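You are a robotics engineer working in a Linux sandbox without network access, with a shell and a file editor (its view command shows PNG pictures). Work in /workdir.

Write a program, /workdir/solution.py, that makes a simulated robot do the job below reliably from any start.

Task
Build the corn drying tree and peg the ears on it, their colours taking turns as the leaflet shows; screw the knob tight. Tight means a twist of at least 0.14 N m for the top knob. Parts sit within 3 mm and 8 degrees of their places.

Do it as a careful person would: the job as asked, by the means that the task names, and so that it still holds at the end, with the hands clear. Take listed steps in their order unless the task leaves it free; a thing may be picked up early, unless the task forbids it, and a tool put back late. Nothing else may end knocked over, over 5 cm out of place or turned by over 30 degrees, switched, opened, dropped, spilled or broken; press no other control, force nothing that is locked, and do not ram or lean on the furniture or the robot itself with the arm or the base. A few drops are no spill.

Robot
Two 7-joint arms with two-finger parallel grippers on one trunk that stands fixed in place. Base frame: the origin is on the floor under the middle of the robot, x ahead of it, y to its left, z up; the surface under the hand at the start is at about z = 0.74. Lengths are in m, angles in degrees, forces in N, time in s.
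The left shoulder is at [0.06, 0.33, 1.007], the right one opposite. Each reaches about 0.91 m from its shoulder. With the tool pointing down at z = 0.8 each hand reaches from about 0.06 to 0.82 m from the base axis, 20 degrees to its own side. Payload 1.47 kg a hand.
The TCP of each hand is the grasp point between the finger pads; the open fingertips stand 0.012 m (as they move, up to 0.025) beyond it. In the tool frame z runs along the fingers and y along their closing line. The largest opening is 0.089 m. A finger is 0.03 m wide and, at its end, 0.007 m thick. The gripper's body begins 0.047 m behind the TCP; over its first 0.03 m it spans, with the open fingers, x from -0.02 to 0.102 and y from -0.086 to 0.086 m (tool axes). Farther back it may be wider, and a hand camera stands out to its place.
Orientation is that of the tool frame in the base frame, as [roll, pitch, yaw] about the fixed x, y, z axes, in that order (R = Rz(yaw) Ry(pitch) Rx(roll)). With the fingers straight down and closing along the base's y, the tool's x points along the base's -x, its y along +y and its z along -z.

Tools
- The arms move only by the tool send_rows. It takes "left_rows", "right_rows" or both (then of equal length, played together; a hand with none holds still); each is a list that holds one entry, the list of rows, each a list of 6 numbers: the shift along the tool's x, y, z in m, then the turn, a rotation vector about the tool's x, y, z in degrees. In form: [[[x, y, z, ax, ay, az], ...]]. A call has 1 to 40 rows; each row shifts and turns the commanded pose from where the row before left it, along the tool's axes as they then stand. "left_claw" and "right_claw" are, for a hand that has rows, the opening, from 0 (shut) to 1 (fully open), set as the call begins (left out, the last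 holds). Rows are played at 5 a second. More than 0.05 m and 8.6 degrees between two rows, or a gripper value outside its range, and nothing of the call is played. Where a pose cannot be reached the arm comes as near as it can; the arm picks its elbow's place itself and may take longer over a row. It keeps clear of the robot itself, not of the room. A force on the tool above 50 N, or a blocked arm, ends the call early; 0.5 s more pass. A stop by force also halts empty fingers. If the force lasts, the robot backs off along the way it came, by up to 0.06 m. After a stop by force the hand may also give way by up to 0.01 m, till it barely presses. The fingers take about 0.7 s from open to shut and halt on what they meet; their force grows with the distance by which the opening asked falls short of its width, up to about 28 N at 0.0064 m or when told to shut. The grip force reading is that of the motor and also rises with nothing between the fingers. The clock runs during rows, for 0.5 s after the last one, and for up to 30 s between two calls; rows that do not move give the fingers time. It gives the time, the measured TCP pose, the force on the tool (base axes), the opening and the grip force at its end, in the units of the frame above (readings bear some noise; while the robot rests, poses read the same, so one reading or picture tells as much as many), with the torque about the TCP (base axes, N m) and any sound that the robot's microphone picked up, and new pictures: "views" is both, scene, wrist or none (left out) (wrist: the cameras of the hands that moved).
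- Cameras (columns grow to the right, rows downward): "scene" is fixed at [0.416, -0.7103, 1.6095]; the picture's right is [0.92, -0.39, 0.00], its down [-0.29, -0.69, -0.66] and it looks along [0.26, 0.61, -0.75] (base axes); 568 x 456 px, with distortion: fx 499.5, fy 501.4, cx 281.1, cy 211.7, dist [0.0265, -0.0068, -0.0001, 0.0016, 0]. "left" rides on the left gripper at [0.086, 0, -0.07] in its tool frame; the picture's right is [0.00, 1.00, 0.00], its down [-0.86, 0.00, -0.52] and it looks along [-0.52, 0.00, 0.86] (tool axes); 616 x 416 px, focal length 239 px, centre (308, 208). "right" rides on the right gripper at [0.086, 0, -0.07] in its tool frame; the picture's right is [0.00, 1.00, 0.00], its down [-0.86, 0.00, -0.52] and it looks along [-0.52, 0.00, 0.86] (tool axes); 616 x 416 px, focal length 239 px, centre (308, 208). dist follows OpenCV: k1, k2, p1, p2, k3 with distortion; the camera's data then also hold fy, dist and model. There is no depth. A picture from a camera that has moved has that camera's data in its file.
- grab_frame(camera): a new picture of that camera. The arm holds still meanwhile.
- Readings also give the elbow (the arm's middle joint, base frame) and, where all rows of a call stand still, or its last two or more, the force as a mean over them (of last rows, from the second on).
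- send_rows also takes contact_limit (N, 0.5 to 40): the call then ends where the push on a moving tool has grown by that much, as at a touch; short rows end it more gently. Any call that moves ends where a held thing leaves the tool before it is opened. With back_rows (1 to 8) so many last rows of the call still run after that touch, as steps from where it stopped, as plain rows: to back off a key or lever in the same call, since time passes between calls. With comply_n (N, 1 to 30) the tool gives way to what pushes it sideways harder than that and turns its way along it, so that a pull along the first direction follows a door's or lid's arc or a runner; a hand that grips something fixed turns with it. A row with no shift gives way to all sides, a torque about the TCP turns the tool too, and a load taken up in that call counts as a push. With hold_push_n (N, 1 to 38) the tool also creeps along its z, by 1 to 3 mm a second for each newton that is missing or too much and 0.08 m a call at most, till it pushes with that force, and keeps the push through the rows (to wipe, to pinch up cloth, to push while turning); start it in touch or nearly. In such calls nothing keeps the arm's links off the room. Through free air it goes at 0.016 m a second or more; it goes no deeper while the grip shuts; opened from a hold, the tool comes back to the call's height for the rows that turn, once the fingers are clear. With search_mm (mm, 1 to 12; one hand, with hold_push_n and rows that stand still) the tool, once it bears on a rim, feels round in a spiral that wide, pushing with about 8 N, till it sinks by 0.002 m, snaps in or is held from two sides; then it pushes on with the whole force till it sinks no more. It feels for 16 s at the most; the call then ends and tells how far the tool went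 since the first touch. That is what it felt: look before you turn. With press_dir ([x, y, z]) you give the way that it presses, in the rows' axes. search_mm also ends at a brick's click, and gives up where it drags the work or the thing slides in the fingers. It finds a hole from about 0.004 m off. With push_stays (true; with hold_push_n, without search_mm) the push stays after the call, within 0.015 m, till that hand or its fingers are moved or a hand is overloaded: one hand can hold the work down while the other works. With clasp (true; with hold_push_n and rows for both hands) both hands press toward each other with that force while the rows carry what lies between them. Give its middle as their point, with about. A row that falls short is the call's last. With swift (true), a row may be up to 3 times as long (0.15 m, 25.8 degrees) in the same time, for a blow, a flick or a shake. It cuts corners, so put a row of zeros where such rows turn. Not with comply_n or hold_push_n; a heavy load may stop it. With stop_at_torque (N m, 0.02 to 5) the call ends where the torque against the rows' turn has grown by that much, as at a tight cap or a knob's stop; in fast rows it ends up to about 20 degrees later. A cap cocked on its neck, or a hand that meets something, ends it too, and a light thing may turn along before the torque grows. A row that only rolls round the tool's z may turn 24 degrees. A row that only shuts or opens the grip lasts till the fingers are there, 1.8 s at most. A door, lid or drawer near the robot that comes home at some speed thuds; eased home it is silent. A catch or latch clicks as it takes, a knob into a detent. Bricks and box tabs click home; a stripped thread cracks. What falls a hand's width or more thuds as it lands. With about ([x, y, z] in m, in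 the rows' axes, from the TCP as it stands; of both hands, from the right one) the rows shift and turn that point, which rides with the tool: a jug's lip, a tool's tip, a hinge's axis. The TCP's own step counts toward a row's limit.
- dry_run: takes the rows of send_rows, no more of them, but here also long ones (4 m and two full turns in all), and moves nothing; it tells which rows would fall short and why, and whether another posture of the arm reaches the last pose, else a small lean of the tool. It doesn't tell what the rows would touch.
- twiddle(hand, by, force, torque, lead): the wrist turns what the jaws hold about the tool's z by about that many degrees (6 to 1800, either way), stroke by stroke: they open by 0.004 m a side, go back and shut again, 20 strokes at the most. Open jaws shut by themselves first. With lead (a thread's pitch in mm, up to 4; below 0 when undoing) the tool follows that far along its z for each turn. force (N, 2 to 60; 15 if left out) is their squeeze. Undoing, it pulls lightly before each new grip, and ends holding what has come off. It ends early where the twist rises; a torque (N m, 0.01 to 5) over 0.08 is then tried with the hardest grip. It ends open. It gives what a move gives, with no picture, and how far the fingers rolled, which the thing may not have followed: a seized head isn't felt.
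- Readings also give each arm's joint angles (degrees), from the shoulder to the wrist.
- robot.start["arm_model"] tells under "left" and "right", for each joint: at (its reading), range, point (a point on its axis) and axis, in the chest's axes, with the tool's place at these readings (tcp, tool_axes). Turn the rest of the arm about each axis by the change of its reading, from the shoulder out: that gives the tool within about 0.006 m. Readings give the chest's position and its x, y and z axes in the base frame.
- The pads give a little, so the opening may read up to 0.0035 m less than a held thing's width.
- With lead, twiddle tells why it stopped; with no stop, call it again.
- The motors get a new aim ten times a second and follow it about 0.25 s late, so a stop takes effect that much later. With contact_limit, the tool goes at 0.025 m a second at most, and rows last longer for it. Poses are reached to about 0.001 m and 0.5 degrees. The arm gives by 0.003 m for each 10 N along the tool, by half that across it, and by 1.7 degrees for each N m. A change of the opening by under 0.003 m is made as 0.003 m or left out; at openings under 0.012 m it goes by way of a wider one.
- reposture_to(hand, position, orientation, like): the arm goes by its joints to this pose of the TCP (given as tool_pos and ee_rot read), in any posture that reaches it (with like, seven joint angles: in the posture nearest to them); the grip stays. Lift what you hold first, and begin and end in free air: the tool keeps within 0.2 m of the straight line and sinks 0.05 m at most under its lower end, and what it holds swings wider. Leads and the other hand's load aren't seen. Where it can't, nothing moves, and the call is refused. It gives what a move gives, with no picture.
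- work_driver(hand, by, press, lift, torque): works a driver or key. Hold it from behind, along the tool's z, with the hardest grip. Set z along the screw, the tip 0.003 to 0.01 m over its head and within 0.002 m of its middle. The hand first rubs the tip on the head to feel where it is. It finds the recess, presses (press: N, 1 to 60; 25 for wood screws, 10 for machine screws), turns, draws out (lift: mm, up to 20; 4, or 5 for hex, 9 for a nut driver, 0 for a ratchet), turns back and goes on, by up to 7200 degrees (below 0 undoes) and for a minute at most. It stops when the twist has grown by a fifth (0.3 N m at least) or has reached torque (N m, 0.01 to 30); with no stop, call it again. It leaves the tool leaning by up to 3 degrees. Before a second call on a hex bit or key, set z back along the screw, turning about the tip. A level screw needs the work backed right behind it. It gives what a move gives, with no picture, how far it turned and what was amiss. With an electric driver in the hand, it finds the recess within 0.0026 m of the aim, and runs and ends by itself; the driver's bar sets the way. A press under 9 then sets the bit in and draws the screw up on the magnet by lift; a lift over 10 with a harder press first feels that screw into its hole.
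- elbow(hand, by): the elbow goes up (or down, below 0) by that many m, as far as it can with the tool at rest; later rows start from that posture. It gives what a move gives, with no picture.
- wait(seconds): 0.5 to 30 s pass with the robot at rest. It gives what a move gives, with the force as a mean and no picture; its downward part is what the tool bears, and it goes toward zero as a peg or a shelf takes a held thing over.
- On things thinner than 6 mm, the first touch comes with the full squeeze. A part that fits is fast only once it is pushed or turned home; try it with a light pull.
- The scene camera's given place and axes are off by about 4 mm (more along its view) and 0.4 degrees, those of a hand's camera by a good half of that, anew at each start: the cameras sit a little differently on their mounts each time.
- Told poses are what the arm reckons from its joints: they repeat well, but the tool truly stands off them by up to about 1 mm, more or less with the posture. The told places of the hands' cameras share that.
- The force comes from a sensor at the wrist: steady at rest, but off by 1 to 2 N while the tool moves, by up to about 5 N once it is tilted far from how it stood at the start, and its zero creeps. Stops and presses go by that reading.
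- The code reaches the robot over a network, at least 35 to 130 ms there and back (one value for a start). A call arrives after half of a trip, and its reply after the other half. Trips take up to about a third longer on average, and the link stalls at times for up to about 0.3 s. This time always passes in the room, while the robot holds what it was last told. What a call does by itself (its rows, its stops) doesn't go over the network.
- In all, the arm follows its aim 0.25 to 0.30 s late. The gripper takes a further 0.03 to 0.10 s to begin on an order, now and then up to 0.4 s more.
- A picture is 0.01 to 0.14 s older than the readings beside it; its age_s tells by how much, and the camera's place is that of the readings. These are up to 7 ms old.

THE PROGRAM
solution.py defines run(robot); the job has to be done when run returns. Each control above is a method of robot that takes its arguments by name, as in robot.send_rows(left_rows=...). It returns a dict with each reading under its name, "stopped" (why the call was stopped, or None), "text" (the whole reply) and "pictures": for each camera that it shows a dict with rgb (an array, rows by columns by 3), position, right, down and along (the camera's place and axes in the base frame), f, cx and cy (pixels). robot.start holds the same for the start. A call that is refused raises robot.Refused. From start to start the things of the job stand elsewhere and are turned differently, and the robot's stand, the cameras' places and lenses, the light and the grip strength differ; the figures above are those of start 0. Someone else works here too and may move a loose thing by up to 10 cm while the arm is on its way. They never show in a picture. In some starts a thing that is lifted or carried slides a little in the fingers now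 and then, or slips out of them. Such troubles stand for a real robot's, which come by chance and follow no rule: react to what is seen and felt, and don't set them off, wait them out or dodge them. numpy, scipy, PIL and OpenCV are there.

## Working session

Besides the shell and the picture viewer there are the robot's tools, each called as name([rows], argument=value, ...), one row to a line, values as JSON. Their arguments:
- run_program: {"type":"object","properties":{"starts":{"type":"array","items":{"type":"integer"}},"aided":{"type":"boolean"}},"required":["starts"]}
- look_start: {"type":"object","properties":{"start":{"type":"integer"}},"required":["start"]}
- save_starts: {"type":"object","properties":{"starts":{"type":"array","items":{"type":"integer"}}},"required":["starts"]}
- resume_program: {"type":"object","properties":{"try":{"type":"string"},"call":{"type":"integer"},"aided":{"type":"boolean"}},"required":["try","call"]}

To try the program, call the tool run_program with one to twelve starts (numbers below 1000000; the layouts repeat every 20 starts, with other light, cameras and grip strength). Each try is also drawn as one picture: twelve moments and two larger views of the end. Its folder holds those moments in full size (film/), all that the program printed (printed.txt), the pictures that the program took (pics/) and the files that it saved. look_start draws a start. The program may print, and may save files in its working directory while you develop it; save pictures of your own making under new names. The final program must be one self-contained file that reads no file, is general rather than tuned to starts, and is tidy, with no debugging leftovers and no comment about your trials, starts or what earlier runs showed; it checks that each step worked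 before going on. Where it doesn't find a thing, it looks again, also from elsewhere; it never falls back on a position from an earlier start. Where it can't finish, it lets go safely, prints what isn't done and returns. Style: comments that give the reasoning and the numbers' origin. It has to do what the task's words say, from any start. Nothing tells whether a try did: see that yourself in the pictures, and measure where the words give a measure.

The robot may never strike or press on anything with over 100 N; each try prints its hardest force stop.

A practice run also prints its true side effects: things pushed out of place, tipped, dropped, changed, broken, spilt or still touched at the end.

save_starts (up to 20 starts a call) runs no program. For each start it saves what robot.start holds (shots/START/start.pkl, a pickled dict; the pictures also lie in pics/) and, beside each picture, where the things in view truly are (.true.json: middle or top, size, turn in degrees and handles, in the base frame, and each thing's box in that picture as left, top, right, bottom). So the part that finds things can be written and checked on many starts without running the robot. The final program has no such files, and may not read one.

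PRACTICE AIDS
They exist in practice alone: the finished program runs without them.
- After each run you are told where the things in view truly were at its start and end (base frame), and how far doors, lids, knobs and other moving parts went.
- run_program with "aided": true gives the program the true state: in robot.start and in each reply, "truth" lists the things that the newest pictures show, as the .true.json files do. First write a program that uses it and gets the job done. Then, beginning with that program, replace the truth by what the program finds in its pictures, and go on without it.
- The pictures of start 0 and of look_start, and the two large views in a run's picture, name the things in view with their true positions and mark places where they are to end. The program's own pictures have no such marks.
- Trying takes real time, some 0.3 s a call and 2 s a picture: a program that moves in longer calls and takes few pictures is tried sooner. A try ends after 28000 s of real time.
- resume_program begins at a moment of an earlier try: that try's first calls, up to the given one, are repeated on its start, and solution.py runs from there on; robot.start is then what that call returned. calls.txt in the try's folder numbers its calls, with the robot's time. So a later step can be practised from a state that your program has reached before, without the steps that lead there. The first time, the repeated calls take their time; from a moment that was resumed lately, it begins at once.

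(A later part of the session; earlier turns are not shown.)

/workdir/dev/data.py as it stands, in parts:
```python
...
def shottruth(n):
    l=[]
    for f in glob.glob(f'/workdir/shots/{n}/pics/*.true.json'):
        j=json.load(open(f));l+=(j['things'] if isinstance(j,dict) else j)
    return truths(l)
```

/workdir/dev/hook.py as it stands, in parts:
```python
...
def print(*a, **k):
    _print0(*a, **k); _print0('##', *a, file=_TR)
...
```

```bash
cd /workdir && cat src/70_job.py; cat dev/ed.py; cat dev/hook.py
```

```text
# ---------------------------------------------------------------------------
# The job
# ---------------------------------------------------------------------------
# Poses of the left hand, mirrored for the right: together the viewpoints show each
# spot of the table from several sides.
VIEWPOINTS = [(0.54, 0.07, 10), (0.66, 0.3, 20), (0.4, 0.28, 5)]    # x, y, tilt
REST, REST_HEIGHT = (0.34, 0.36), 1.03
TWIST = 0.23                    # N m: the 0.14 asked for, and more for the wrist sensor's error
TRIES = 6


class Job:
    """The two arms at work."""

    def __init__(self, robot):
        self.mishaps = (Trouble, robot.Refused)
        self.arms = [Arm(robot, "left"), Arm(robot, "right")]
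        self.table, self.tree, self.tight = Table(), None, False
        self.failed_grips = []

    # ----- moving and looking

    def obstacles(self, but=None):
        things = self.table.loose + (self.tree.things() if self.tree else [])
        return np.vstack([self.table.scenery,
                          *(thing.surface() for thing in things if thing is not but)])

    def go(self, arm, pose, opening=None, look=False):
        """Takes the hand over everything to the pose."""
        way = way_over(arm.shifted(0), pose, max(opening or 0, arm.opening), self.obstacles(),
                       arm.load)
        arm.move(*way, opening=opening, look=look)
        arm.keep_elbow_up()

    def rest(self, arm):
        place = np.array([REST[0], arm.sign * REST[1], REST_HEIGHT])
        if apart(arm.place, place) > 0.02:
            self.go(arm, (place, 0, 0))

    def travel(self, arm, pose, opening=None, look=False):
        """Like `go`, with the other hand out of the way first."""
        self.rest(self.arms[arm is self.arms[0]])
        self.go(arm, pose, opening, look)

    def look_around(self, heading):
        for arm in sorted(self.arms, key=lambda arm: abs(arm.place[1])):
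            for x, y, tilt in VIEWPOINTS:
                place = np.array([x, arm.sign * y, REST_HEIGHT])
                self.travel(arm, (place, arm.sign * heading, tilt), FULL_OPENING, look=True)
                yield arm.view

    def survey(self, step):
        """Finds the tree, whether the step's thing has got onto it, and all that is still
        loose. What is missing is looked for again from other sides."""
        views = []
        for heading in (0, -50, 35):
            views += self.look_around(heading)
            if not self.tree:
                self.table.find_edges(views)
                for foot in find(resting("foot"), views, self.table.spots)[:1]:
                    self.tree = Tree(foot)
            found = self.tree and self.tree.locate(views, [])
            if found and step not in self.tree.done:
                self.tree.confirm(step, views)
            if found and self.table.take_stock(views, self.tree):
                break
        if not found:
            raise Trouble("the tree is not to be seen")
        if not self.table.covered:
            self.table.chart(views, self.tree.foot)

    # ----- taking and putting

    def plan(self, things, target):
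        """The easiest way to bring one of the things to the target with one grip,
        as (arm, thing, high pose, low pose); None if there is none."""
        def shunned(low):       # after a grip has failed, another one is preferred
            return sum(4 for place, heading, _ in self.failed_grips
                       if apart(place, low[0]) < 15 * MM and abs(wrap(heading - low[1], 180)) < 25)

        plans = []
        for thing, arm in itertools.product(things, self.arms):
            points = self.obstacles(but=thing)
            for tilt in TILTS if thing.lean <= UPRIGHT else TILTS_LYING:
                choices = [(shunned(low), high, low) for _, high, low in grasps(arm, thing, tilt)]
                grasp = easiest(arm, choices, opening_for(thing), points)
                if grasp:
                    cost, high, low = grasp
                    put = placing(arm, Load(thing, low[0], tool_axes(*low[1:])), target, points)
                    if put:     # near things first, and each hand on its own side
                        cost += put[0] + apart(arm.place, thing.base) - 2 * arm.sign * thing.base[1]
                        plans.append((cost, arm, thing, high, low))
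        return min(plans, key=lambda plan: plan[0])[1:] if plans else None

    def pick(self, arm, thing, high, low):
        """Looks at the thing from close by and grips it."""
        self.failed_grips.append(low)
        self.travel(arm, high, opening_for(thing), look=True)
        others = [other for other in self.table.loose + self.tree.things() if other is not thing]
        seen = place_exactly(thing, [arm.view], others)
        if not borne_out(seen, [arm.view], others):
            raise Trouble(f"the {thing.name} is no longer where it was")
        shift = seen.middle - thing.middle
        arm.feel((high[0] + shift - 5 * MM * UP, *high[1:]), (low[0] + shift, *low[1:]), limit=4)
        if arm.place[2] > (low[0] + shift)[2] + min(6 * MM, thing.height / 4):
            raise Trouble(f"the fingers met something beside the {thing.name}")
        arm.set_opening(0)
        # The pads give by up to 3.5 mm, and an ear is slimmer toward its tip.
        if not -5 * MM < arm.opening - 2 * thing.radius < 3 * MM:
            arm.set_opening(opening_for(thing))
            raise Trouble(f"the fingers did not close on the {thing.name}")
        closing = arm.axes[:, 1]    # along this line the fingers have centred it
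        arm.load = Load(seen.moved(closing * ((arm.place - seen.middle) @ closing)),
                        arm.place, arm.axes)
        self.table.loose.remove(thing)
        self.failed_grips.pop()

    def line_up(self, arm, target_now):
        """Holds the load over its target till both are seen where they are taken to be;
        returns the pose to let go in."""
        for _ in range(4):
            choice = placing(arm, arm.load, target_now(), self.obstacles())
            if not choice:
                break
            _, high, planned = choice
            self.travel(arm, high, look=True)
            held = arm.find_load()
            if target_now().pin and not self.tree.locate([arm.view], [held, *self.table.loose]):
                raise Trouble("the tree is not where it was")
            low = target_now().choice(arm.load, high[1])[2]
            if apart(low[0], planned[0]) < 6 * MM and abs(low[2] - planned[2]) < 6:
                return low
        raise Trouble(f"the {arm.load.thing.name} cannot be put in place with this grip")

    def put(self, arm, target_now):
        """Brings the load to the target, lets go and withdraws; returns it as it then stands."""
        for _ in range(3):
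            pose = self.line_up(arm, target_now)
            if arm.lower(target_now(), pose):
                thing, arm.load = arm.load.at(arm.place, arm.axes), None
                arm.set_opening(opening_for(thing))
                self.withdraw(arm, thing)
                return thing
            arm.move(target_now().choice(arm.load, arm.heading)[1], step=10 * MM)
        raise Trouble(f"the {arm.load.thing.name} does not go down to its seat")

    def withdraw(self, arm, thing):
        """Lifts the open fingers straight off the thing, and off the rod, and looks."""
        top = thing.base[2] + thing.height
        if apart(thing.base, self.tree.foot.base) < 20 * MM:
            top = max(top, ROD_TOP)
        rise = top + 20 * MM + finger_drop(arm.tilt) - arm.aim[2]
        arm.move(arm.shifted(max(rise, 0) * UP), step=20 * MM, look=True)

    def stands_for(self, thing):
        """Targets on the table, those on the way to the tree first."""
        spots = self.table.free_spots(thing, self.obstacles(but=thing))
        spots.sort(key=lambda spot: apart(spot, thing.middle) + apart(spot, self.tree.foot.base))
        return [Target(replace(thing, base=spot, axis=UP)) for spot in spots]

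    def set_down(self, arm, stand):
        thing = self.put(arm, lambda: stand)
        self.table.loose.append(replace(thing, base=at_height(thing.base, stand.seat.base[2]), axis=UP))

    def stand_within_reach(self, things, target):
        """Stands one of the things where it can be taken to the target from."""
        for thing in things:
            for stand in self.stands_for(thing)[:40]:
                plan = self.plan([thing], stand)
                if plan and self.plan([stand.seat], target):
                    self.pick(*plan)
                    self.set_down(plan[0], stand)
                    return
        raise Trouble(f"no {target.seat.name} can be taken" if things
                      else f"no {target.seat.name} is to be seen")

    def let_go(self):
        """Leaves both hands empty, with what they held stood on the table."""
        for arm in self.arms:
            if arm.load and arm.opening < arm.load.thing.radius:
                arm.load = None
            if arm.load:
                stands = (stand for stand in self.stands_for(arm.load.at(arm.place, arm.axes))
                          if placing(arm, arm.load, stand, self.obstacles()))
                for stand in itertools.islice(stands, 1):
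                    self.set_down(arm, stand)

    # ----- the steps

    def better_place(self):
        """Where the foot can be slid to so that the arms reach all pegs and the large
        wheel is clear of the loose things; None if it stands about as well as it can."""
        foot, (left, right) = self.tree.foot, self.arms

        def drawback(spot):
            # Far pegs take an arm's full stretch; a hand needs 40 mm beside the wheel.
            nearest = min(apart(spot, thing.middle) for thing in self.table.loose)
            return (max(apart(spot, left.shoulder) - 0.7, 0)
                    + max(apart(spot, right.shoulder) - 0.67, 0) + max(0.15 - nearest, 0))

        def room(spot):         # along the way there; a speck or two on the chart don't count
            return self.table.covered.query(np.linspace(foot.base, spot, 6)[1:, :2], k=[3])[0].min()

        spots = [spot for spot in grid(foot.base, 0.15, 5 * MM)
                 if drawback(spot) < drawback(foot.base) - 12 * MM and room(spot) > foot.radius + 2 * MM]
        return min(spots, key=lambda spot: 5 * drawback(spot) + apart(spot, foot.base), default=None)

    def slide_foot(self, spot):
        """The foot is too heavy to carry. Pushed by a finger's face low on its rod, and
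        eased upward, it slides without tipping."""
        foot, opening, tilt = self.tree.foot, 40 * MM, TILTS[-1]
        high, low = (at_height(foot.base, ROD_TOP + rise) for rise in (50 * MM, -100 * MM))
        shift, points = spot - foot.base, self.obstacles()
        points = points[np.hypot(*(points - foot.base).T[:2]) > 20 * MM]
        for arm in reversed(self.arms):
            choices = [(8 * abs(level(heading) @ unit(shift)), (high, heading, tilt), (low, heading, tilt))
                       for heading in headings_at(arm, low, 10) if arm.reaches(low + shift, heading, tilt)]
            choice = easiest(arm, choices, opening, np.vstack([points, points - shift]))
            if choice:
                break
        else:
            return
        self.travel(arm, choice[1], opening, look=True)
        if not self.tree.locate([arm.view], self.table.loose) or apart(self.tree.foot.base, low) > 5 * MM:
            raise Trouble("the foot is no longer where it was")
        rod, attitude = self.tree.foot.base, choice[2][1:]
        arm.feel((at_height(rod, high[2] - 10 * MM), *attitude), (at_height(rod, low[2]), *attitude), limit=4)
        arm.set_opening(0)
        if arm.opening > 5 * MM:
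            way = [arm.shifted(2 * MM * UP), arm.shifted(shift + 2 * MM * UP), arm.shifted(shift)]
            arm.play(arm.rows_through(way, 6 * MM))
        arm.set_opening(opening)
        self.tree.shift_to(arm.place)
        self.withdraw(arm, self.tree.foot)
        if not self.tree.locate([arm.view], self.table.loose):
            raise Trouble("the foot did not come along")

    def add(self, step):
        """Puts that step's thing on the tree and sees that it sits there."""
        if not self.tree.wheels and self.table.loose:
            spot = self.better_place()
            if spot is not None:
                self.slide_foot(spot)
        target = self.tree.target(step)
        for _ in range(3):
            things = [thing for thing in self.table.loose if thing.name == name_of(step)]
            plan = self.plan([thing for thing in things if thing.lean <= UPRIGHT], target)
            if plan:
                break
            self.stand_within_reach(things, target)
        else:
            raise Trouble(f"no {name_of(step)} can be brought to the tree")
        arm = plan[0]
        self.pick(*plan)
        thing = self.put(arm, lambda: self.tree.target(step))
        if thing.kind == "ear":     # the wheel has tipped under it
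            self.tree.track([arm.view], [thing, *self.table.loose])
        if not self.tree.confirm(step, [arm.view]):
            raise Trouble(f"the {thing.name} is not seen in its seat")

    def tighten(self):
        """Screws the knob down till the wrist feels the twist, and sees that it is down."""
        knob = self.tree.target(("knob", None)).seat
        points = self.obstacles()
        points = points[np.hypot(*(points - knob.base).T[:2]) > 20 * MM]
        for arm in sorted(self.arms, key=lambda arm: apart(arm.place, knob.base)):
            grasp = easiest(arm, grasps(arm, knob, 0), opening_for(knob), points)
            if grasp:
                break
        else:
            raise Trouble("the knob is out of reach")
        _, high, low = grasp
        self.travel(arm, high, opening_for(knob), look=True)
        shift = self.tree.find_knob(arm.view).base - knob.base
        if not arm.feel((high[0] + shift - 10 * MM * UP, *high[1:]), (low[0] + shift, *low[1:]), limit=4):
            raise Trouble("the fingers met something beside the knob")
        for _ in range(5):          # ten turns, where six take it down its thread
            arm.command("twiddle", by=720, lead=THREAD_PITCH, torque=TWIST)
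            if arm.reply["stopped"]:
                break
        twisted = "torque asked" in (arm.reply["stopped"] or "")
        self.withdraw(arm, knob)
        self.tree.find_knob(arm.view)
        if not twisted or self.tree.knob_gap > 2.5 * MM:
            raise Trouble("the knob is not screwed home")
        self.tight = True

    def insist(self, step):
        """Does the step; after a mishap takes stock and tries again."""
        for attempt in range(TRIES):
            try:
                if attempt or not self.tree:
                    self.let_go()
                    self.survey(step)
                if step not in self.tree.done:
                    self.add(step)
                if step[0] == "knob":
                    self.tighten()
                return True
            except self.mishaps as mishap:
                print(f"Mishap: {mishap}")
        return False

    def work(self):
        for step in STEPS:
            # The tree can be finished with an ear short, but not without a part.
            if not self.insist(step) and step[1] is None:
                break
        for clear_up in (self.let_go, *(partial(self.rest, arm) for arm in self.arms)):
            try:
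                clear_up()
            except self.mishaps as mishap:
                print(f"Mishap: {mishap}")
        missing = [name_of(step) for step in STEPS if not self.tree or step not in self.tree.done]
        if missing:
            print(f"Not done: still to go on the tree: {', '.join(missing)}.")
        if not self.tight:
            print("Not done: the knob is not tight.")
        if self.tight and not missing:
            print("Done: the tree is built, the knob is tight and all ears are pegged.")


def run(robot):
    Job(robot).work()
def sub(p, old, new):
    p='/workdir/src/'+p;s=open(p).read(); assert s.count(old)==1,(p,old,s.count(old)); open(p,'w').write(s.replace(old,new))
def between(p,a,b,new):
    p='/workdir/src/'+p;s=open(p).read(); i=s.index(a); j=s.index(b,i) if b else len(s); open(p,'w').write(s[:i]+new+s[j:])


# ---- dev logging ----
import pickle as _pk, sys as _sys, time as _tm
np.set_printoptions(precision=4, suppress=True, linewidth=200)
_LOG = []; _TR = open('trace.txt', 'w'); _T0 = _tm.time()
_read0 = Arm._read
def _who():
    f = _sys._getframe(2); n = []
    while f:
        if f.f_code.co_filename.endswith('solution.py') and f.f_code.co_name not in ('run', 'play', '<lambda>', '_read1'): n.append(f.f_code.co_name)
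        f = f.f_back
    return '/'.join(n[::-1][-4:])
def _read1(s, reply):
    _read0(s, reply); who = _who(); pic = reply['pictures'].get(s.side); tag = ''
    if pic is not None:
        tag = 'PIC%d' % len(_LOG); s.view.index = len(_LOG)
        _LOG.append(dict(side=s.side, who=who, pic={k: v for k, v in pic.items() if k != 'rgb'}, opening=s.opening, mount=s.mount, time=reply['time'], truth=reply.get('truth'), fits=[]))
    extra = [l[:110] for l in reply['text'].split('\n') if not l.startswith(('time', 'left_', 'right_', 'chest', 'left joints', 'right joints'))]
    _TR.write(f"{reply['time']} {s.side[0]} {who} {(s.place*1000).round(1)} h{s.heading:.0f} t{s.tilt:.0f} w{s.opening*1000:.1f} F{s.force} Tz{s.torque[2]} q{s.joints.round().astype(int).tolist()} e{(np.array(reply[s.side+'_elbow'])*100).round().astype(int).tolist()} {tag} {' | '.join(extra)}\n"); _TR.flush()
Arm._read = _read1
_print0 = print
def print(*a, **k):
    _print0(*a, **k); _print0('##', *a, file=_TR)
if 'settle' in globals():
    _settle0 = settle
    def settle(thing, views, *a, **k):
        r = _settle0(thing, views, *a, **k)
        if hasattr(views[-1], 'index'):
            _LOG[views[-1].index]['fits'].append((vars(thing).copy(), vars(r).copy()))
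        _TR.write(f"      fit {_sys._getframe(1).f_code.co_name} {r.name} {(r.base*1000).round(1)} d{((r.base-thing.base)*1000).round(1)} ax{np.degrees(r.axis[:2]).round(1)} yaw{r.yaw:.1f} s{r.score:.2f} n{len(views)}\n")
        return r
_run0 = run
def run(robot):
    try: _run0(robot)
    finally:
        _pk.dump(_LOG, open('log.pkl', 'wb')); print('real', round(_tm.time() - _T0), 'cpu', round(_tm.process_time()), 'pics', len(_LOG)); _TR.flush()
```

```bash
cd /workdir && cat src/20_view.py src/30_find.py
```

```text
# ---------------------------------------------------------------------------
# Pictures and outlines
# ---------------------------------------------------------------------------
# From red, green and blue. Hue is stressed: it parts things better than light does.
TO_TONES = np.array([[0.5, 2, 0], [0.5, -2, 1.5], [0, 0, -1.5]], np.float32)


class View:
    """One hand camera picture. `mount` is the camera's offset from its given place
    in the tool frame, shared by all its pictures."""

    def __init__(self, picture, opening, mount):
        axes = np.array([picture["right"], picture["down"], picture["along"]]).T
        self.tool_axes = Rotation.from_matrix(axes @ CAMERA_AXES.T).as_matrix()
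        self.tool_place = np.array(picture["position"]) - self.tool_axes @ CAMERA_PLACE
        self.opening, self.mount, self.focal = opening, mount, picture["f"]
        self.centre = np.array([picture["cx"], picture["cy"]]) - 0.5  # to pixel middles
        # Logarithms make tones alike in light and shade; the 16 keeps grain in the
        # dark from counting.
        self.light = cv2.GaussianBlur(np.asarray(picture["rgb"], np.float32), (0, 0), 0.7) + 16
        self.tones = np.log(self.light) @ TO_TONES
        self.clear = self._beside_hand()
        self.tones -= self._table_tone()
        self.grain = self._edge_directions()

    @property
    def eye(self):
        return self.from_tool(CAMERA_PLACE + self.mount)

    def project(self, points):
        local = (points - self.eye) @ (self.tool_axes @ CAMERA_AXES)
        return self.centre + self.focal * local[..., :2] / np.maximum(local[..., 2:], 5 * MM)

    def overlooks(self, points):
        """Flatter than 40 degrees, things hide each other too much."""
        return unit(self.eye - points)[..., 2] > 0.64

    def from_tool(self, points):
        return self.tool_place + points @ self.tool_axes.T

    def _blank(self, mask, points, margin):
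        hull = cv2.convexHull(self.project(points).round().astype(np.int32))
        cv2.fillConvexPoly(mask, hull, 0)
        cv2.polylines(mask, [hull], True, 0, 2 * margin)

    def _beside_hand(self):
        mask = np.zeros(self.tones.shape[:2], np.float32)
        mask[3:-3, 3:-3] = 1
        for low, high in hand_boxes(self.opening)[:11]:     # fingers, links, housing
            corners = np.array(list(itertools.product(*zip(low, high))))
            corners[:, 2] = np.maximum(corners[:, 2], -70 * MM)  # the rest is out of sight
            self._blank(mask, self.from_tool(corners), 2)
        return mask

    def _table_tone(self):
        """The wood serves as the reference for exposure and colour cast."""
        pixels = self.project(grid(np.array([0.6, 0, TABLE]), 0.6, 10 * MM))
        tones = sample(self.tones, pixels)[sample(self.clear, pixels) > 0.99]
        wood = tones[(np.abs(tones - WOOD_TONE)[:, 1:] < 0.25).all(axis=1)]
        return np.median(wood, axis=0) if len(wood) > 30 else WOOD_TONE

    def _edge_directions(self):
        """Cosine and sine of twice each pixel's edge normal, fading out on faint edges."""
        across, down = (cv2.Sobel(self.tones, -1, dx, 1 - dx, scale=1 / 8) for dx in (1, 0))
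        xx, yy, xy = (cv2.GaussianBlur((a * b).sum(axis=2), (0, 0), 0.8)
                      for a, b in ((across, across), (down, down), (across, down)))
        return np.dstack([xx - yy, 2 * xy]) / (xx + yy + 0.03 ** 2)[..., None]

    def clear_of(self, things):
        """1 where neither the hand nor one of the things is in the picture."""
        mask = self.clear.copy()
        for thing in things:
            self._blank(mask, contour(thing, self.eye, 32), 2)
        return mask


def sample(image, pixels):
    """Image values at pixel places of any shape; 0 outside the image."""
    flat = np.clip(pixels, -1e4, 1e4).astype(np.float32).reshape(-1, 2)
    padded = np.zeros((len(flat) // 256 + 1, 256, 2), np.float32)   # remap wants a 2-D map
    padded.reshape(-1, 2)[:len(flat)] = flat
    values = cv2.remap(image, padded, None, cv2.INTER_LINEAR)
    channels = image.shape[2:]
    return values.reshape(-1, *channels)[:len(flat)].reshape(*pixels.shape[:-1], *channels)


def contour(thing, eye, count):
    """Evenly spread points on a turned shape that form its outline from `eye`."""
    heights, radii = PROFILES[thing.kind].T
    sight = eye - thing.base
    eye_height = sight @ thing.axis
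    toward = sight - eye_height * thing.axis + [1e-7, 0, 0]
    eye_radius = np.linalg.norm(toward)
    toward /= eye_radius
    # On each cone of the profile the line of sight grazes at one angle round the
    # axis; between two cones the outline runs along their common rim.
    slopes = np.diff(radii) / np.diff(heights)
    grazing = (radii[:-1] + slopes * (eye_height - heights[:-1])) / eye_radius
    angles = np.r_[0.0 if eye_height > heights[0] else np.pi,
                   np.arccos(np.clip(grazing, -1, 1)),
                   np.pi if eye_height > heights[-1] else 0.0]
    arcs = np.linspace(angles[:-1], angles[1:], 17, axis=1).ravel()
    rims = np.repeat(np.arange(len(heights)), 17)
    on_outline = np.flatnonzero((arcs > 1e-6) & (arcs < np.pi - 1e-6))
    keep = slice(on_outline[0] - 1, on_outline[-1] + 2)
    arcs, rims = np.r_[arcs[keep], -arcs[keep][::-1]], np.r_[rims[keep], rims[keep][::-1]]
    points = (thing.base + np.outer(heights[rims], thing.axis)
              + np.outer(radii[rims] * np.cos(arcs), toward)
              + np.outer(radii[rims] * np.sin(arcs), np.cross(thing.axis, toward)))
    run = np.r_[0, np.cumsum(np.linalg.norm(np.diff(unit(points - eye), axis=0), axis=1))]
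    wanted = (np.arange(count) + 0.5) / count * run[-1]
    return np.column_stack([np.interp(wanted, run, column) for column in points.T])


def closed(points):
    """A closed line as rows of (point, direction)."""
    return np.stack([points, unit(np.roll(points, -1, 0) - np.roll(points, 1, 0))], axis=1)


def straight(start, end, count):
    points = np.linspace(start, end, count)
    return np.stack([points, np.broadcast_to(unit(points[-1] - points[0]), points.shape)], axis=1)


def wheel_edges(wheel):
    """Edges of the upper faces of a wheel's spokes and pads."""
    reach = WHEELS[wheel.kind][1]
    pad = closed(ring(np.array([reach, 0, PAD_HEIGHT]), UP, PAD_RADIUS, 20))
    pieces = [pad[pad[:, 0, 0] > reach - 0.85 * PAD_RADIUS]]
    for y in (-SPOKE_HALF_WIDTH, SPOKE_HALF_WIDTH):
        pieces.append(straight([20 * MM, y, PAD_HEIGHT], [reach - 13 * MM, y, PAD_HEIGHT],
                               round((reach - 33 * MM) / (4 * MM))))
    arm = np.vstack(pieces)
    spokes = wheel.spokes()
    frames = np.stack([spokes, np.cross(wheel.axis, spokes),
                       np.broadcast_to(wheel.axis, spokes.shape)], axis=1)
    edges = (arm[None] @ frames[:, None]).reshape(-1, 2, 3)
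    edges[:, 0] += wheel.base
    return edges


def finger_edges(view):
    """The fingers' straight outline edges (measured in mm with the jaws open)."""
    pieces = []
    for side in (1, -1):
        for start, end, count in (((11, 0, 10.4), (-11, 0, 10.4), 14),       # pad's end
                                  ((-14.3, 0, 6), (-14.3, 0, -22), 20),      # pad's far side
                                  ((15, 2.5, 10.5), (15, 6, 10.5), 8),       # tip
                                  ((15, 7.75, 7), (15, 7.75, -4), 12),       # back, thin part
                                  ((15, 8.7, -10), (15, 8.7, -26), 16)):     # back, thick part
            ends = np.array([start, end]) * MM + [0, view.opening / 2, finger_advance(view.opening)]
            pieces.append(straight(*view.from_tool(ends * [1, side, 1]), count))
    return np.vstack(pieces)


def edges_of(thing, view):
    """The edges by which a thing is placed exactly."""
    if thing.kind in WHEELS:
        return wheel_edges(thing)
    if thing.kind == "foot":
        return np.vstack([closed(contour(thing, view.eye, 120)),
                          closed(contour(replace(thing, kind="rod"), view.eye, 60))])
    if thing.kind == "peg":
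        return closed(contour(thing, view.eye, 20))
    top = thing.base + thing.height * thing.axis
    lines = [closed(contour(thing, view.eye, 72))]
    if (view.eye - top) @ thing.axis > 0:
        lines.append(closed(ring(top, thing.axis, PROFILES[thing.kind][-1, 1], 20)))
        if thing.kind not in ("ear", "knob"):   # a bore, and what shows of its far end
            lines.append(closed(ring(top - MM * thing.axis, thing.axis, BORE_RADIUS, 16)))
            far_end = closed(ring(thing.base + MM * thing.axis, thing.axis, BORE_RADIUS, 32))
            rays = view.eye - far_end[:, 0]
            exits = far_end[:, 0] + rays * (thing.height - MM) / (rays @ thing.axis)[:, None]
            lines.append(far_end[np.linalg.norm(exits - top, axis=1) < BORE_RADIUS])
    return np.vstack(lines)


def to_pixels(view, edges):
    """Pixel places and unit normals of edge points."""
    pixels = view.project(edges[..., 0, :])
    along = unit(view.project(edges[..., 0, :] + 0.1 * MM * edges[..., 1, :]) - pixels)
    return pixels, along[..., ::-1] * [1, -1]


def nearest_steps(view, pixels, normals, reach):
    """Offset (pixels) and height of the clearest tone step along each normal."""
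    offsets = np.arange(-reach - 1.5, reach + 1.51, 0.5)
    light = sample(view.light, pixels[:, None] + normals[:, None] * offsets[:, None]) + 1
    # Ratios to the mean stand in for the logarithm, which draws a step to its dark side.
    tones = light / light.mean(axis=1, keepdims=True) @ TO_TONES
    steps, offsets = np.linalg.norm(tones[:, 4:] - tones[:, :-4], axis=2), offsets[3:-3]
    before, here, after = steps[:, :-2], steps[:, 1:-1], steps[:, 2:]
    peaks = here * (here >= before) * (here > after)
    best = np.argmax(peaks * np.exp(-0.5 * (offsets / reach) ** 2), axis=1)
    before, here, after, peak = (values[np.arange(len(best)), best]
                                 for values in (before, here, after, peaks))
    between = 0.25 * (before - after) / np.minimum(before - 2 * here + after, -1e-6)
    return offsets[best] + np.clip(between, -0.25, 0.25), peak


def refine(sightings, about, spread, reaches):
    """Finds the small shift and turn about a point that lay model edges on tone steps.

    `sightings(shift, rotation)` lists (view, edges, mask); `spread` is the likely size
    of the shift's and the turn's parts; `reaches` are the search ranges in pixels,
    coarse to fine. Also returns the share of the visible edge points that lie on a step."""
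    spread, scaled = np.asarray(spread, float), np.zeros(6)
    nudges = np.diag(0.01 * spread)[:, None]

    def motion():
        return (scaled * spread)[:3], turn((scaled * spread)[3:])

    for reach in reaches:
        found = []
        for view, edges, mask in sightings(*motion()):
            pixels, normals = to_pixels(view, edges)
            nudged = view.project(edges[:, 0] + nudges[..., :3]
                                  + np.cross(np.radians(nudges[..., 3:]), edges[:, 0] - about))
            found.append((((nudged - pixels) * normals).sum(axis=2).T / 0.01,
                          *nearest_steps(view, pixels, normals, reach), sample(mask, pixels) > 0.99))
        slopes, offsets, steps, visible = (np.concatenate(part) for part in zip(*found))
        trust = visible * np.clip(steps / 0.12 - 0.25, 0, 1)    # grain makes steps of 0.03
        update = np.zeros(6)
        for _ in range(5):      # reweighted least squares, so that stray steps lose their say
            weights = trust / (1 + ((offsets - slopes @ update) / (0.3 * reach)) ** 2)
            update = np.linalg.solve(slopes.T * weights @ slopes + np.eye(6),
                                     slopes.T * weights @ offsets - scaled)
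        scaled += update
    on_step = (trust > 0.25) & (np.abs(offsets - slopes @ update) < 1.0)
    return *motion(), on_step.sum() / max(visible.sum(), 30)


# ---------------------------------------------------------------------------
# Finding things
# ---------------------------------------------------------------------------
def calibrate(view):
    """Finds how the camera sits on its mount, from the fingers' outlines."""
    everywhere = np.ones_like(view.clear)
    fingers = finger_edges(view)
    shifts = np.array(list(itertools.product(np.arange(-7, 8) * MM, repeat=3)))
    rough = shifts[np.argmax(edge_match(view, fingers, shifts, everywhere)[0])]
    fine, _, _ = refine(lambda shift, _: [(view, fingers + [rough + shift, 0 * UP], everywhere)],
                        view.tool_place, [3 * MM] * 3 + [0] * 3, (4, 3, 2, 2))
    view.mount[:] = -(rough + fine) @ view.tool_axes


def hides(other, thing, eye):
    if other.kind in ("foot", "peg"):
        return False
    if thing.kind in WHEELS or thing.kind == "foot":    # flat and wide: all above hides it
        return other.middle[2] > thing.middle[2]
    return np.linalg.norm(other.middle - eye) < np.linalg.norm(thing.middle - eye) - 5 * MM


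def sight_of(thing, view, others):
    """The part of the picture in which neither the hand nor others hide the thing."""
    return view.clear_of(other for other in others if hides(other, thing, view.eye))


def settle(thing, views, others=(), riders=(), shift=(3, 3, 2), lean=0.0, reaches=(5, 3, 2, 2)):
    """The thing's exact pose from a rough one, scored by the share of its edges that
    are found. `shift` (mm) and `lean` say how far off it may be. `others` may hide
    it; `riders` move with it and lend it their edges."""
    parts = [(part, view, sight_of(part, view, others))
             for view in views for part in (thing, *riders)]

    def sightings(*motion):
        return [(view, edges_of(part.moved(*motion, thing.middle), view), mask)
                for part, view, mask in parts]

    spin = 4.0 if thing.kind in WHEELS or thing.lean > UPRIGHT else 0.0
    *motion, share = refine(sightings, thing.middle, [*np.multiply(shift, MM), lean, lean, spin],
                            reaches)
    return replace(thing.moved(*motion, thing.middle), score=share)


def edge_match(view, edges, shifts, mask):
    """For each shift of the edges: how well the picture's edges run along them (1 at
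    best, 0 by chance) times the share of them in sight, and that share."""
    x, y = to_pixels(view, edges)[1].T
    pixels = view.project(edges[:, 0] + shifts[:, None])
    visible = sample(mask, pixels)
    match = (sample(view.grain, pixels) * np.c_[x * x - y * y, 2 * x * y]).sum(axis=2)
    return (match * visible).mean(axis=1), visible.mean(axis=1)


def likeness(tones, name):
    usual, spread = TONES[name]
    return np.exp(-0.5 * (((tones - np.float32(usual)) / np.float32(spread)) ** 2).sum(axis=-1))


def support(thing, views, masks, shifts=np.zeros((1, 3)), by_colour=True):
    """How well outline and colour bear out the thing at each shift, 0 to 1."""
    sums = np.zeros((4, len(shifts)))
    for view, mask in zip(views, masks):
        if len(views) == 1 or view.overlooks(thing.middle):
            sums[:2] += edge_match(view, edges_of(thing, view), shifts, mask)
            inside = thing.middle + 0.6 * (contour(thing, view.eye, 12) - thing.middle)
            pixels = view.project(inside + shifts[:, None])
            alike, visible = likeness(sample(view.tones, pixels), thing.name), sample(mask, pixels)
            sums[2:] += (alike * visible).mean(axis=1), visible.mean(axis=1)
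    outline, colour = sums[::2] / np.maximum(sums[1::2], 0.7)   # a glimpse is no proof
    return outline * np.minimum(colour / 0.45, 1) if by_colour else outline


def borne_out(fit, views, others):
    """Whether a thing that was expected there is there. Colour counts for ears only:
    close by, brass mirrors whatever is around it."""
    masks = [sight_of(fit, view, others) for view in views]
    return fit.score > FOUND and support(fit, views, masks, by_colour=fit.kind == "ear")[0] > SEEN


def follow(thing, view):
    """Where a thing has got to between the pads, along which it may slide and swivel."""
    def exactly(rough):
        return settle(rough, [view], shift=(1.5, 1.5, 1.5), lean=2, reaches=(4, 3, 2, 2))

    stayed = exactly(thing)
    if stayed.score > 0.8:
        return stayed
    steps = np.arange(-14, 25) * MM
    shifts = np.array([(x, 0, z) for x in steps[:29] for z in steps]) @ view.tool_axes.T
    turns = [angle * view.tool_axes[:, 1] for angle in np.arange(-30, 31, 2.5)]
    if thing.kind in WHEELS:    # the hub has twelve flats and may roll onto one
        turns = turns[9:-9] + [angle * thing.axis for angle in np.arange(-16, 17, 2)]
    poses = []
    for rotation in turns:
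        turned = thing.moved(np.zeros(3), turn(rotation), thing.middle)
        match, seen = edge_match(view, edges_of(turned, view), shifts, view.clear)
        # Of equal matches, the one nearest to the last known pose is taken.
        scores = (match / np.maximum(seen, 0.6) - 5 * np.linalg.norm(shifts, axis=1)
                  - np.linalg.norm(rotation) / 400)
        poses.append(replace(turned.moved(shifts[np.argmax(scores)]), score=scores.max()))
    slid = exactly(best(poses))
    return slid if slid.score > stayed.score + 0.05 else stayed


def resting(name, lying=False):
    """The ways a thing may rest, halfway between table and tray, its middle at x = y = 0."""
    colour, kind = name.split() if name.endswith(" ear") else ("", name)
    thing = Thing(kind, UP * (TABLE + (0 if kind == "foot" else TRAY / 2)), colour=colour)
    if kind in WHEELS:          # in turns that move the pads by 5 mm
        count, reach = WHEELS[kind]
        return [replace(thing, yaw=yaw) for yaw in np.arange(0, 360 / count, 0.3 / reach)]
    axes = level(np.arange(0, 360, 15)) if lying else []
    return [thing] + [replace(thing, axis=axis,
                              base=thing.base + thing.radius * UP - axis * thing.height / 2)
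                      for axis in axes]


def find(models, views, spots, others=()):
    """Sweeps the models over the spots of the table; returns the matches, best first."""
    model, spots = models[-1], spots * [1, 1, 0]
    centre = spots.mean(axis=0)
    masks = [sight_of(model.moved(centre), view, others) for view in views]
    # Only spots that show the thing's colour in most pictures are worth a closer look.
    votes, voters = np.zeros((2, len(spots)))
    window = np.ones([1 + 2 * round(300 * model.radius)] * 2)
    for view, mask in zip(views, masks):
        alike = cv2.dilate(cv2.blur(likeness(view.tones, model.name), (3, 3)), window)
        pixels = view.project(spots + model.middle)
        voting = sample(cv2.dilate(mask, window), pixels) * view.overlooks(spots + model.middle)
        votes += voting * (sample(alike, pixels) > 0.4)
        voters += voting
    spots = spots[votes > 0.55 * voters]
    if model.kind in WHEELS:    # coloured like the table, so the hub's top narrows it down
        top = closed(ring(at_height(centre, model.base[2] + model.height), UP, model.radius, 16))
        match, seen = sum(np.array(edge_match(view, top, spots - centre, mask))
                          * view.overlooks(spots + model.middle)
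                          for view, mask in zip(views, masks))
        spots = spots[np.argsort(-match / (seen + 0.5))[:200]]
    matches = []
    tiles = np.round(spots / (40 * MM))     # the outline hardly changes within a tile
    for tile in np.unique(tiles, axis=0):
        within = spots[(tiles == tile).all(axis=1)]
        for model in models:
            placed, shifts = model.moved(within.mean(axis=0)), within - within.mean(axis=0)
            scores = support(placed, views, masks, shifts)
            matches += [replace(placed.moved(shifts[index]), score=scores[index])
                        for index in np.argsort(-scores)[:8] if scores[index] > SEEN]
    return distinct(matches)


def best(things):
    return max(things, key=lambda thing: thing.score)


def distinct(things):
    """Of things that would take up the same room, keeps the best supported."""
    kept = []
    for thing in sorted(things, key=lambda thing: -thing.score):
        if all(apart(thing.middle, other.middle) > 0.85 * (thing.radius + other.radius)
               for other in kept):
            kept.append(thing)
    return kept


def wood_votes(views, masks, spots):
    """For each spot of the table: in how many pictures it shows wood, and shows at all."""
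    votes = np.zeros((2, len(spots)))
    for view, mask in zip(views, masks):
        pixels = view.project(spots)
        voting = sample(mask, pixels) * (len(views) == 1 or view.overlooks(spots))
        votes += voting * (np.abs(sample(view.tones, pixels)[:, 1:]) < 0.2).all(axis=1), voting
    return votes


def place_exactly(thing, views, others):
    """Settles a loose thing. What shows around it tells whether it stands in a tray."""
    views = [view for view in views if view.overlooks(thing.middle)] or views
    if thing.lean > UPRIGHT:
        return settle(thing, views, others, shift=(3, 3, 3 if len(views) > 1 else 0.5), lean=6)
    radius = WHEELS[thing.kind][1] + PAD_RADIUS if thing.kind in WHEELS else thing.radius
    around = ring(at_height(thing.base, TABLE + TRAY / 2), UP, radius + 3 * MM, 40)
    masks = [view.clear_of([thing]) * sight_of(thing, view, others) for view in views]
    wood, seen = wood_votes(views, masks, around).sum(axis=1)
    floor = TABLE if wood > 0.45 * seen else TABLE + TRAY
    return settle(replace(thing, base=at_height(thing.base, floor)), views, others, shift=(3, 3, 0))
```

```bash
cd /workdir; ls; ls dev
```

```text
__pycache__
build.sh
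dev
lib_dev.py
pics
runs
shots
solution.py
src
start0
summ.py
v
around.sh
data.py
e1.py
e2.py
e3.py
e4.py
e5.py
ed.py
f1.py
hook.py
m1.py
m2.py
m3.py
m4.py
m5.py
mont.py
show.py
t1.py
t10.py
t11.py
t12.py
t13.py
t14.py
t15.py
t16.py
t17.py
t18.py
t19.py
t2.py
t20.py
t21.py
t3.py
t4.py
t5.py
t6.py
t7.py
t8.py
t9.py
tr.sh
vlib.py
xf.npy
xlib.py
```

```bash
cd /workdir && cat dev/data.py dev/t8.py dev/t18.py; python3 - <<'E'
import json,glob,numpy as np
for s in range(20):
    T={}
    for f in glob.glob(f'shots/{s}/pics/*.true.json')+glob.glob(f'shots/{s}/*.true.json'):
        d=json.load(open(f))
        L=d if isinstance(d,list) else d.get('things',d)
        if s==0 and not T: print(str(L)[:600])
        break
E
```

```text
import sys,pickle,json,glob,os,time
sys.path.insert(0,'/workdir');sys.path.insert(0,'/workdir/dev')
os.system('cat /workdir/src/*.py > /workdir/lib_dev.py')
from lib_dev import *
import lib_dev
from PIL import Image
from mont import mont
np.set_printoptions(precision=3,suppress=True,linewidth=200)
def shot(n):
    s=pickle.load(open(f'/workdir/shots/{n}/start.pkl','rb'));out={};truth={}
    for f in glob.glob(f'/workdir/shots/{n}/pics/*.true.json'):
        j=json.load(open(f))
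        for t in (j['things'] if isinstance(j,dict) else j): truth[t['name']]=t
    for side in('left','right'):
        v=View(s['pictures'][side],s[side+'_gripper_width'],np.zeros(3));v.rgb=np.array(s['pictures'][side]['rgb']);v.side=side;out[side]=v
    return out,truth
def runlog(d,fresh=False,only=None):
    d=d if os.path.isdir(d) else sorted(glob.glob('/workdir/runs/'+d))[-1]
    log=pickle.load(open(d+'/log.pkl','rb'));files={s:sorted(glob.glob(f'{d}/pics/*_{s}.png'),key=lambda f:int(os.path.basename(f).split('_')[0])) for s in('left','right')}
    mounts={s:np.zeros(3) for s in files};views=[]
    for i,e in enumerate(log):
        f=files[e['side']].pop(0)
        if only is not None and i not in only: views.append(None);continue
        rgb=np.array(Image.open(f).convert('RGB'))
        v=View({**e['pic'],'rgb':rgb},e['opening'],mounts[e['side']] if fresh else e['mount'][:3]);v.rgb=rgb;v.side=e['side'];v.e=e;v.index=i;v.file=f;views.append(v)
    return views
def draw(v,things,s=1,col=(0,255,255),im=None,text=True):
    im=cv2.resize(v.rgb,None,fx=s,fy=s,interpolation=cv2.INTER_CUBIC) if im is None else im
    for t in things:
        e=edges_of(t,v) if isinstance(t,Thing) else t
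        p=(v.project(e[:,0])+0.5)*s-0.5
        for q in p:
            x,y=int(round(q[0])),int(round(q[1]))
            if 0<=x<im.shape[1] and 0<=y<im.shape[0]: im[y:y+(2 if s>=3 else 1),x:x+(2 if s>=3 else 1)]=col
        if text and isinstance(t,Thing) and np.abs(p).max()<1e4: cv2.putText(im,f'{t.name[:3]}{t.score:.2f}'.replace('0.','.'),tuple(int(a) for a in p.max(0)),0,0.35,col,1)
    return im
NAMES={'drying tree foot':'foot','short spacer':'short spacer','long spacer':'long spacer','large peg wheel':'large wheel','small peg wheel':'small wheel','brass collar':'washer','top knob':'knob'}
def tothing(t):
    n=t['name'];b=np.array([*t['centre'][:2],t['foot_top_z'][0]])
    if 'corn ear' in n: return Thing('ear',b,colour=n.split()[0])
    if n in NAMES: return Thing(NAMES[n],b,yaw=t['yaw'])
def truths(lst):
    out=[]
    for t in lst:
        x=tothing(t)
        if x and not any(o.kind==x.kind and apart(o.base,x.base)<0.005 for o in out): out.append(x)
    return out
def shottruth(n):
    l=[]
    for f in glob.glob(f'/workdir/shots/{n}/pics/*.true.json'):
        j=json.load(open(f));l+=(j['things'] if isinstance(j,dict) else j)
    return truths(l)
from data import *
class R:
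    Refused=KeyError
def job(d,first=2,n=6):
    st=int(d.split('start')[1]);V=[v for v in runlog(d,only=range(first,first+n)) if v]
    r=R();r.start=pickle.load(open(f'/workdir/shots/{st%20}/start.pkl','rb'));j=Job(r);calls=[]
    j.look_around=lambda h:(calls.append(h),V if h==0 else [])[1]
    t0=time.time();j.survey(STEPS[0]);print(d,'rounds',len(calls),j.tree.foot.base,len(j.table.loose),round(time.time()-t0,1),'s; area',j.table.spots.min(0)[:2],j.table.spots.max(0)[:2],'min',min((round(t.score,2),t.name) for t in j.table.loose))
    return j
if __name__=='__main__':
  for d in sys.argv[1:]:
    j=job(d);t0=time.time();s=j.better_place();print('  better',s,round(time.time()-t0,1))
    if s is not None:j.tree.shift_to(s)
    t0=time.time()
    for step in STEPS:
        tg=j.tree.target(step);p=j.plan([t for t in j.table.loose if t.name==tg.seat.name],tg)
        if p:
            a,t,hi,lo=p;L=Load(t,lo[0],tool_axes(*lo[1:]));put=placing(a,L,tg,j.obstacles(t));j.table.loose.remove(t)
            print(f' {tg.seat.name[:3]} {a.side[0]} h{lo[1]:.0f} t{lo[2]}>h{put[2][1]:.0f} c{put[0]:.1f}'+(f' drop{tg.choice(L,put[2][1])[0]*10:.0f}' if tg.on_rod else ''),end=' |')
        else: print('  NONE',step,end=' |')
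        if tg.seat.kind in WHEELS:j.tree.wheels[tg.seat.kind]=tg.seat
        j.tree.done.append(step)
    print(round(time.time()-t0))
import sys,glob,re
for d in sorted(glob.glob(f'/workdir/runs/{sys.argv[1]}_start*')):
    o={};q6=[]
    for l in open(d+'/trace.txt'):
        m=re.match(r'([\d.]+) (\w) (\S+) \[(.*?)\] h(\S+) t(\S+) .* q(\[.*?\]) e(\[.*?\])',l)
        if not m: continue
        q,e=eval(m[7]),eval(m[8]);k=next((k for k in('rest','look_around','pick','line_up') if k in m[3]),'other')
        if m[2]=='l': o[k]=max(o.get(k,(0,)),(e[1],round(float(m[4].split()[0]))))
        q6.append((q[5],m[2],k,[round(float(a)) for a in m[4].split()],m[5],m[6]))
    print(d[-2:],' '.join(f'{k[:4]}:{v[0]}@{v[1]}' for k,v in o.items()),'| min q6',*min(q6))
[{'name': 'drying tree foot', 'centre': [0.616, -0.098, 0.827], 'size': [0.17, 0.17, 0.174], 'yaw': -176.0, 'tilt': 0, 'foot_top_z': [0.74, 0.914], 'box': [219, 201, 298, 290]}, {'name': 'short spacer', 'centre': [0.448, -0.064, 0.754], 'size': [0.026, 0.026, 0.02], 'yaw': -91.0, 'tilt': 0, 'foot_top_z': [0.744, 0.764], 'box': [170, 258, 184, 274]}, {'name': 'large peg wheel', 'centre': [0.538, -0.357, 0.758], 'size': [0.218, 0.218, 0.028], 'yaw': -91.0, 'tilt': 0, 'foot_top_z': [0.744, 0.772], 'box': [210, 324, 328, 439]}, {'name': 'yellow corn ear', 'centre': [0.78, 0.364, 0.772], 'size': [0
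```

```bash
cd /workdir/dev && python3 - <<'E'
from data import *
for s in range(20):
    T=shottruth(s)
    f=[t for t in T if t.kind=='foot']; E=np.array([t.base[:2] for t in T if t.kind=='ear'])
    o=' '.join(f"{t.kind[:2]}{t.base[:2].round(2)}" for t in T if t.kind not in('ear','foot'))
    print(s,f[0].base[:2] if f else None,'ears',E.min(0).round(2) if len(E) else None,E.max(0).round(2) if len(E) else None,o)
E
python3 t18.py 008
```

```text
0 [ 0.616 -0.098] ears [0.44 0.13] [0.78 0.39] sh[ 0.45 -0.06] la[ 0.54 -0.36] lo[ 0.44 -0.18] sm[ 0.72 -0.36]
1 [0.68  0.007] ears [0.47 0.25] [0.82 0.48] sh[0.5  0.06] la[ 0.59 -0.28] lo[ 0.5  -0.05] sm[ 0.78 -0.28]
2 [ 0.571 -0.033] ears [0.38 0.14] [0.68 0.4 ] sh[ 0.34 -0.04] la[ 0.44 -0.34] lo[ 0.33 -0.16] sm[ 0.62 -0.34]
3 [0.502 0.068] ears [0.31 0.23] [0.6  0.48] sh[0.3  0.06] la[ 0.39 -0.26] lo[ 0.3  -0.05] sm[ 0.57 -0.26]
4 [ 0.606 -0.058] ears [0.4 0.2] [0.73 0.43] sh[0.41 0.03] la[ 0.49 -0.32] lo[ 0.4  -0.08] sm[ 0.67 -0.33]
5 [ 0.641 -0.04 ] ears [0.36 0.18] [0.73 0.44] sh[0.4  0.04] la[ 0.49 -0.31] lo[ 0.41 -0.07] sm[ 0.67 -0.31]
6 [0.599 0.049] ears [0.36 0.2 ] [0.68 0.43] sh[0.36 0.04] la[ 0.44 -0.31] lo[ 0.37 -0.07] sm[ 0.62 -0.31]
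7 [0.562 0.094] ears [0.38 0.23] [0.73 0.49] sh[0.4  0.03] la[ 0.49 -0.26] lo[ 0.39 -0.08] sm[ 0.67 -0.26]
8 [ 0.515 -0.109] ears [0.33 0.15] [0.62 0.36] sh[ 0.34 -0.04] la[ 0.44 -0.36] lo[ 0.34 -0.15] sm[ 0.62 -0.36]
9 [ 0.682 -0.176] ears [0.45 0.04] [0.78 0.28] sh[ 0.44 -0.11] la[ 0.54 -0.47] lo[ 0.45 -0.22] sm[ 0.72 -0.48]
10 [0.593 0.016] ears [0.42 0.24] [0.74 0.49] sh[0.41 0.08] la[ 0.49 -0.27] lo[ 0.4  -0.04] sm[ 0.67 -0.28]
11 [ 0.572 -0.12 ] ears [0.35 0.08] [0.68 0.33] sh[ 0.34 -0.1 ] la[ 0.43 -0.42] lo[ 0.33 -0.22] sm[ 0.61 -0.44]
12 [ 0.676 -0.04 ] ears [0.41 0.15] [0.78 0.38] sh[ 0.45 -0.01] la[ 0.53 -0.37] lo[ 0.46 -0.12] sm[ 0.71 -0.38]
13 [ 0.663 -0.002] ears [0.46 0.2 ] [0.78 0.44] sh[0.46 0.02] la[ 0.54 -0.29] lo[ 0.47 -0.1 ] sm[ 0.72 -0.3 ]
14 [0.589 0.016] ears [0.38 0.24] [0.73 0.48] sh[0.4  0.06] la[ 0.49 -0.24] lo[ 0.42 -0.05] sm[ 0.67 -0.24]
15 [ 0.625 -0.066] ears [0.45 0.14] [0.78 0.38] sh[ 0.44 -0.04] la[ 0.54 -0.36] lo[ 0.43 -0.15] sm[ 0.72 -0.36]
16 [ 0.73  -0.081] ears [0.45 0.15] [0.83 0.39] sh[ 0.5  -0.06] la[ 0.59 -0.36] lo[ 0.51 -0.17] sm[ 0.77 -0.36]
17 [ 0.684 -0.128] ears [0.42 0.09] [0.78 0.32] sh[ 0.45 -0.06] la[ 0.54 -0.43] lo[ 0.47 -0.17] sm[ 0.72 -0.43]
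18 [ 0.602 -0.139] ears [0.37 0.1 ] [0.73 0.33] sh[ 0.4  -0.06] la[ 0.49 -0.42] lo[ 0.41 -0.17] sm[ 0.68 -0.42]
19 [ 0.718 -0.088] ears [0.46 0.08] [0.83 0.31] sh[ 0.5  -0.06] la[ 0.59 -0.41] lo[ 0.49 -0.17] sm[ 0.77 -0.41]
t0 othe:36@429 rest:34@341 look:34@660 pick:38@625 line:26@585 | min q6 3 r other [584, -130, 820] 60 40
21 othe:29@576 rest:51@340 look:41@400 pick:35@813 line:24@694 | min q6 9 l other [639, -50, 823] 0 41
22 othe:42@476 rest:39@340 look:37@400 | min q6 -96 r look_around [533, -89, 1017] -2 12
24 othe:38@428 rest:53@342 look:36@399 pick:39@656 line:26@549 | min q6 9 l other [601, -60, 821] -0 41
25 othe:33@600 rest:43@340 look:39@400 pick:38@366 line:38@599 | min q6 4 r other [598, -67, 822] -10 40
26 othe:37@450 rest:34@340 look:34@660 pick:37@665 line:30@616 | min q6 11 l pick [351, 40, 849] 5 40
28 othe:47@442 rest:47@339 look:36@400 pick:40@348 line:24@458 | min q6 -2 r other [510, -110, 821] -10 40
30 othe:54@364 rest:49@339 look:38@400 pick:46@407 line:26@580 | min q6 11 l pick [407, 81, 848] -85 40
31 othe:37@421 rest:31@340 look:35@661 | min q6 -91 r look_around [539, -70, 1030] 0 10
36 othe:42@449 rest:38@340 look:38@660 pick:37@772 line:25@572 | min q6 8 r other [657, -46, 820] 60 40
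37 othe:34@440 look:39@400 rest:43@340 pick:34@419 line:23@660 | min q6 18 r other [629, -90, 819] 60 40
39 othe:42@361 look:41@400 rest:48@351 pick:32@462 line:21@595 | min q6 7 r other [650, -64, 823] 60 41
```

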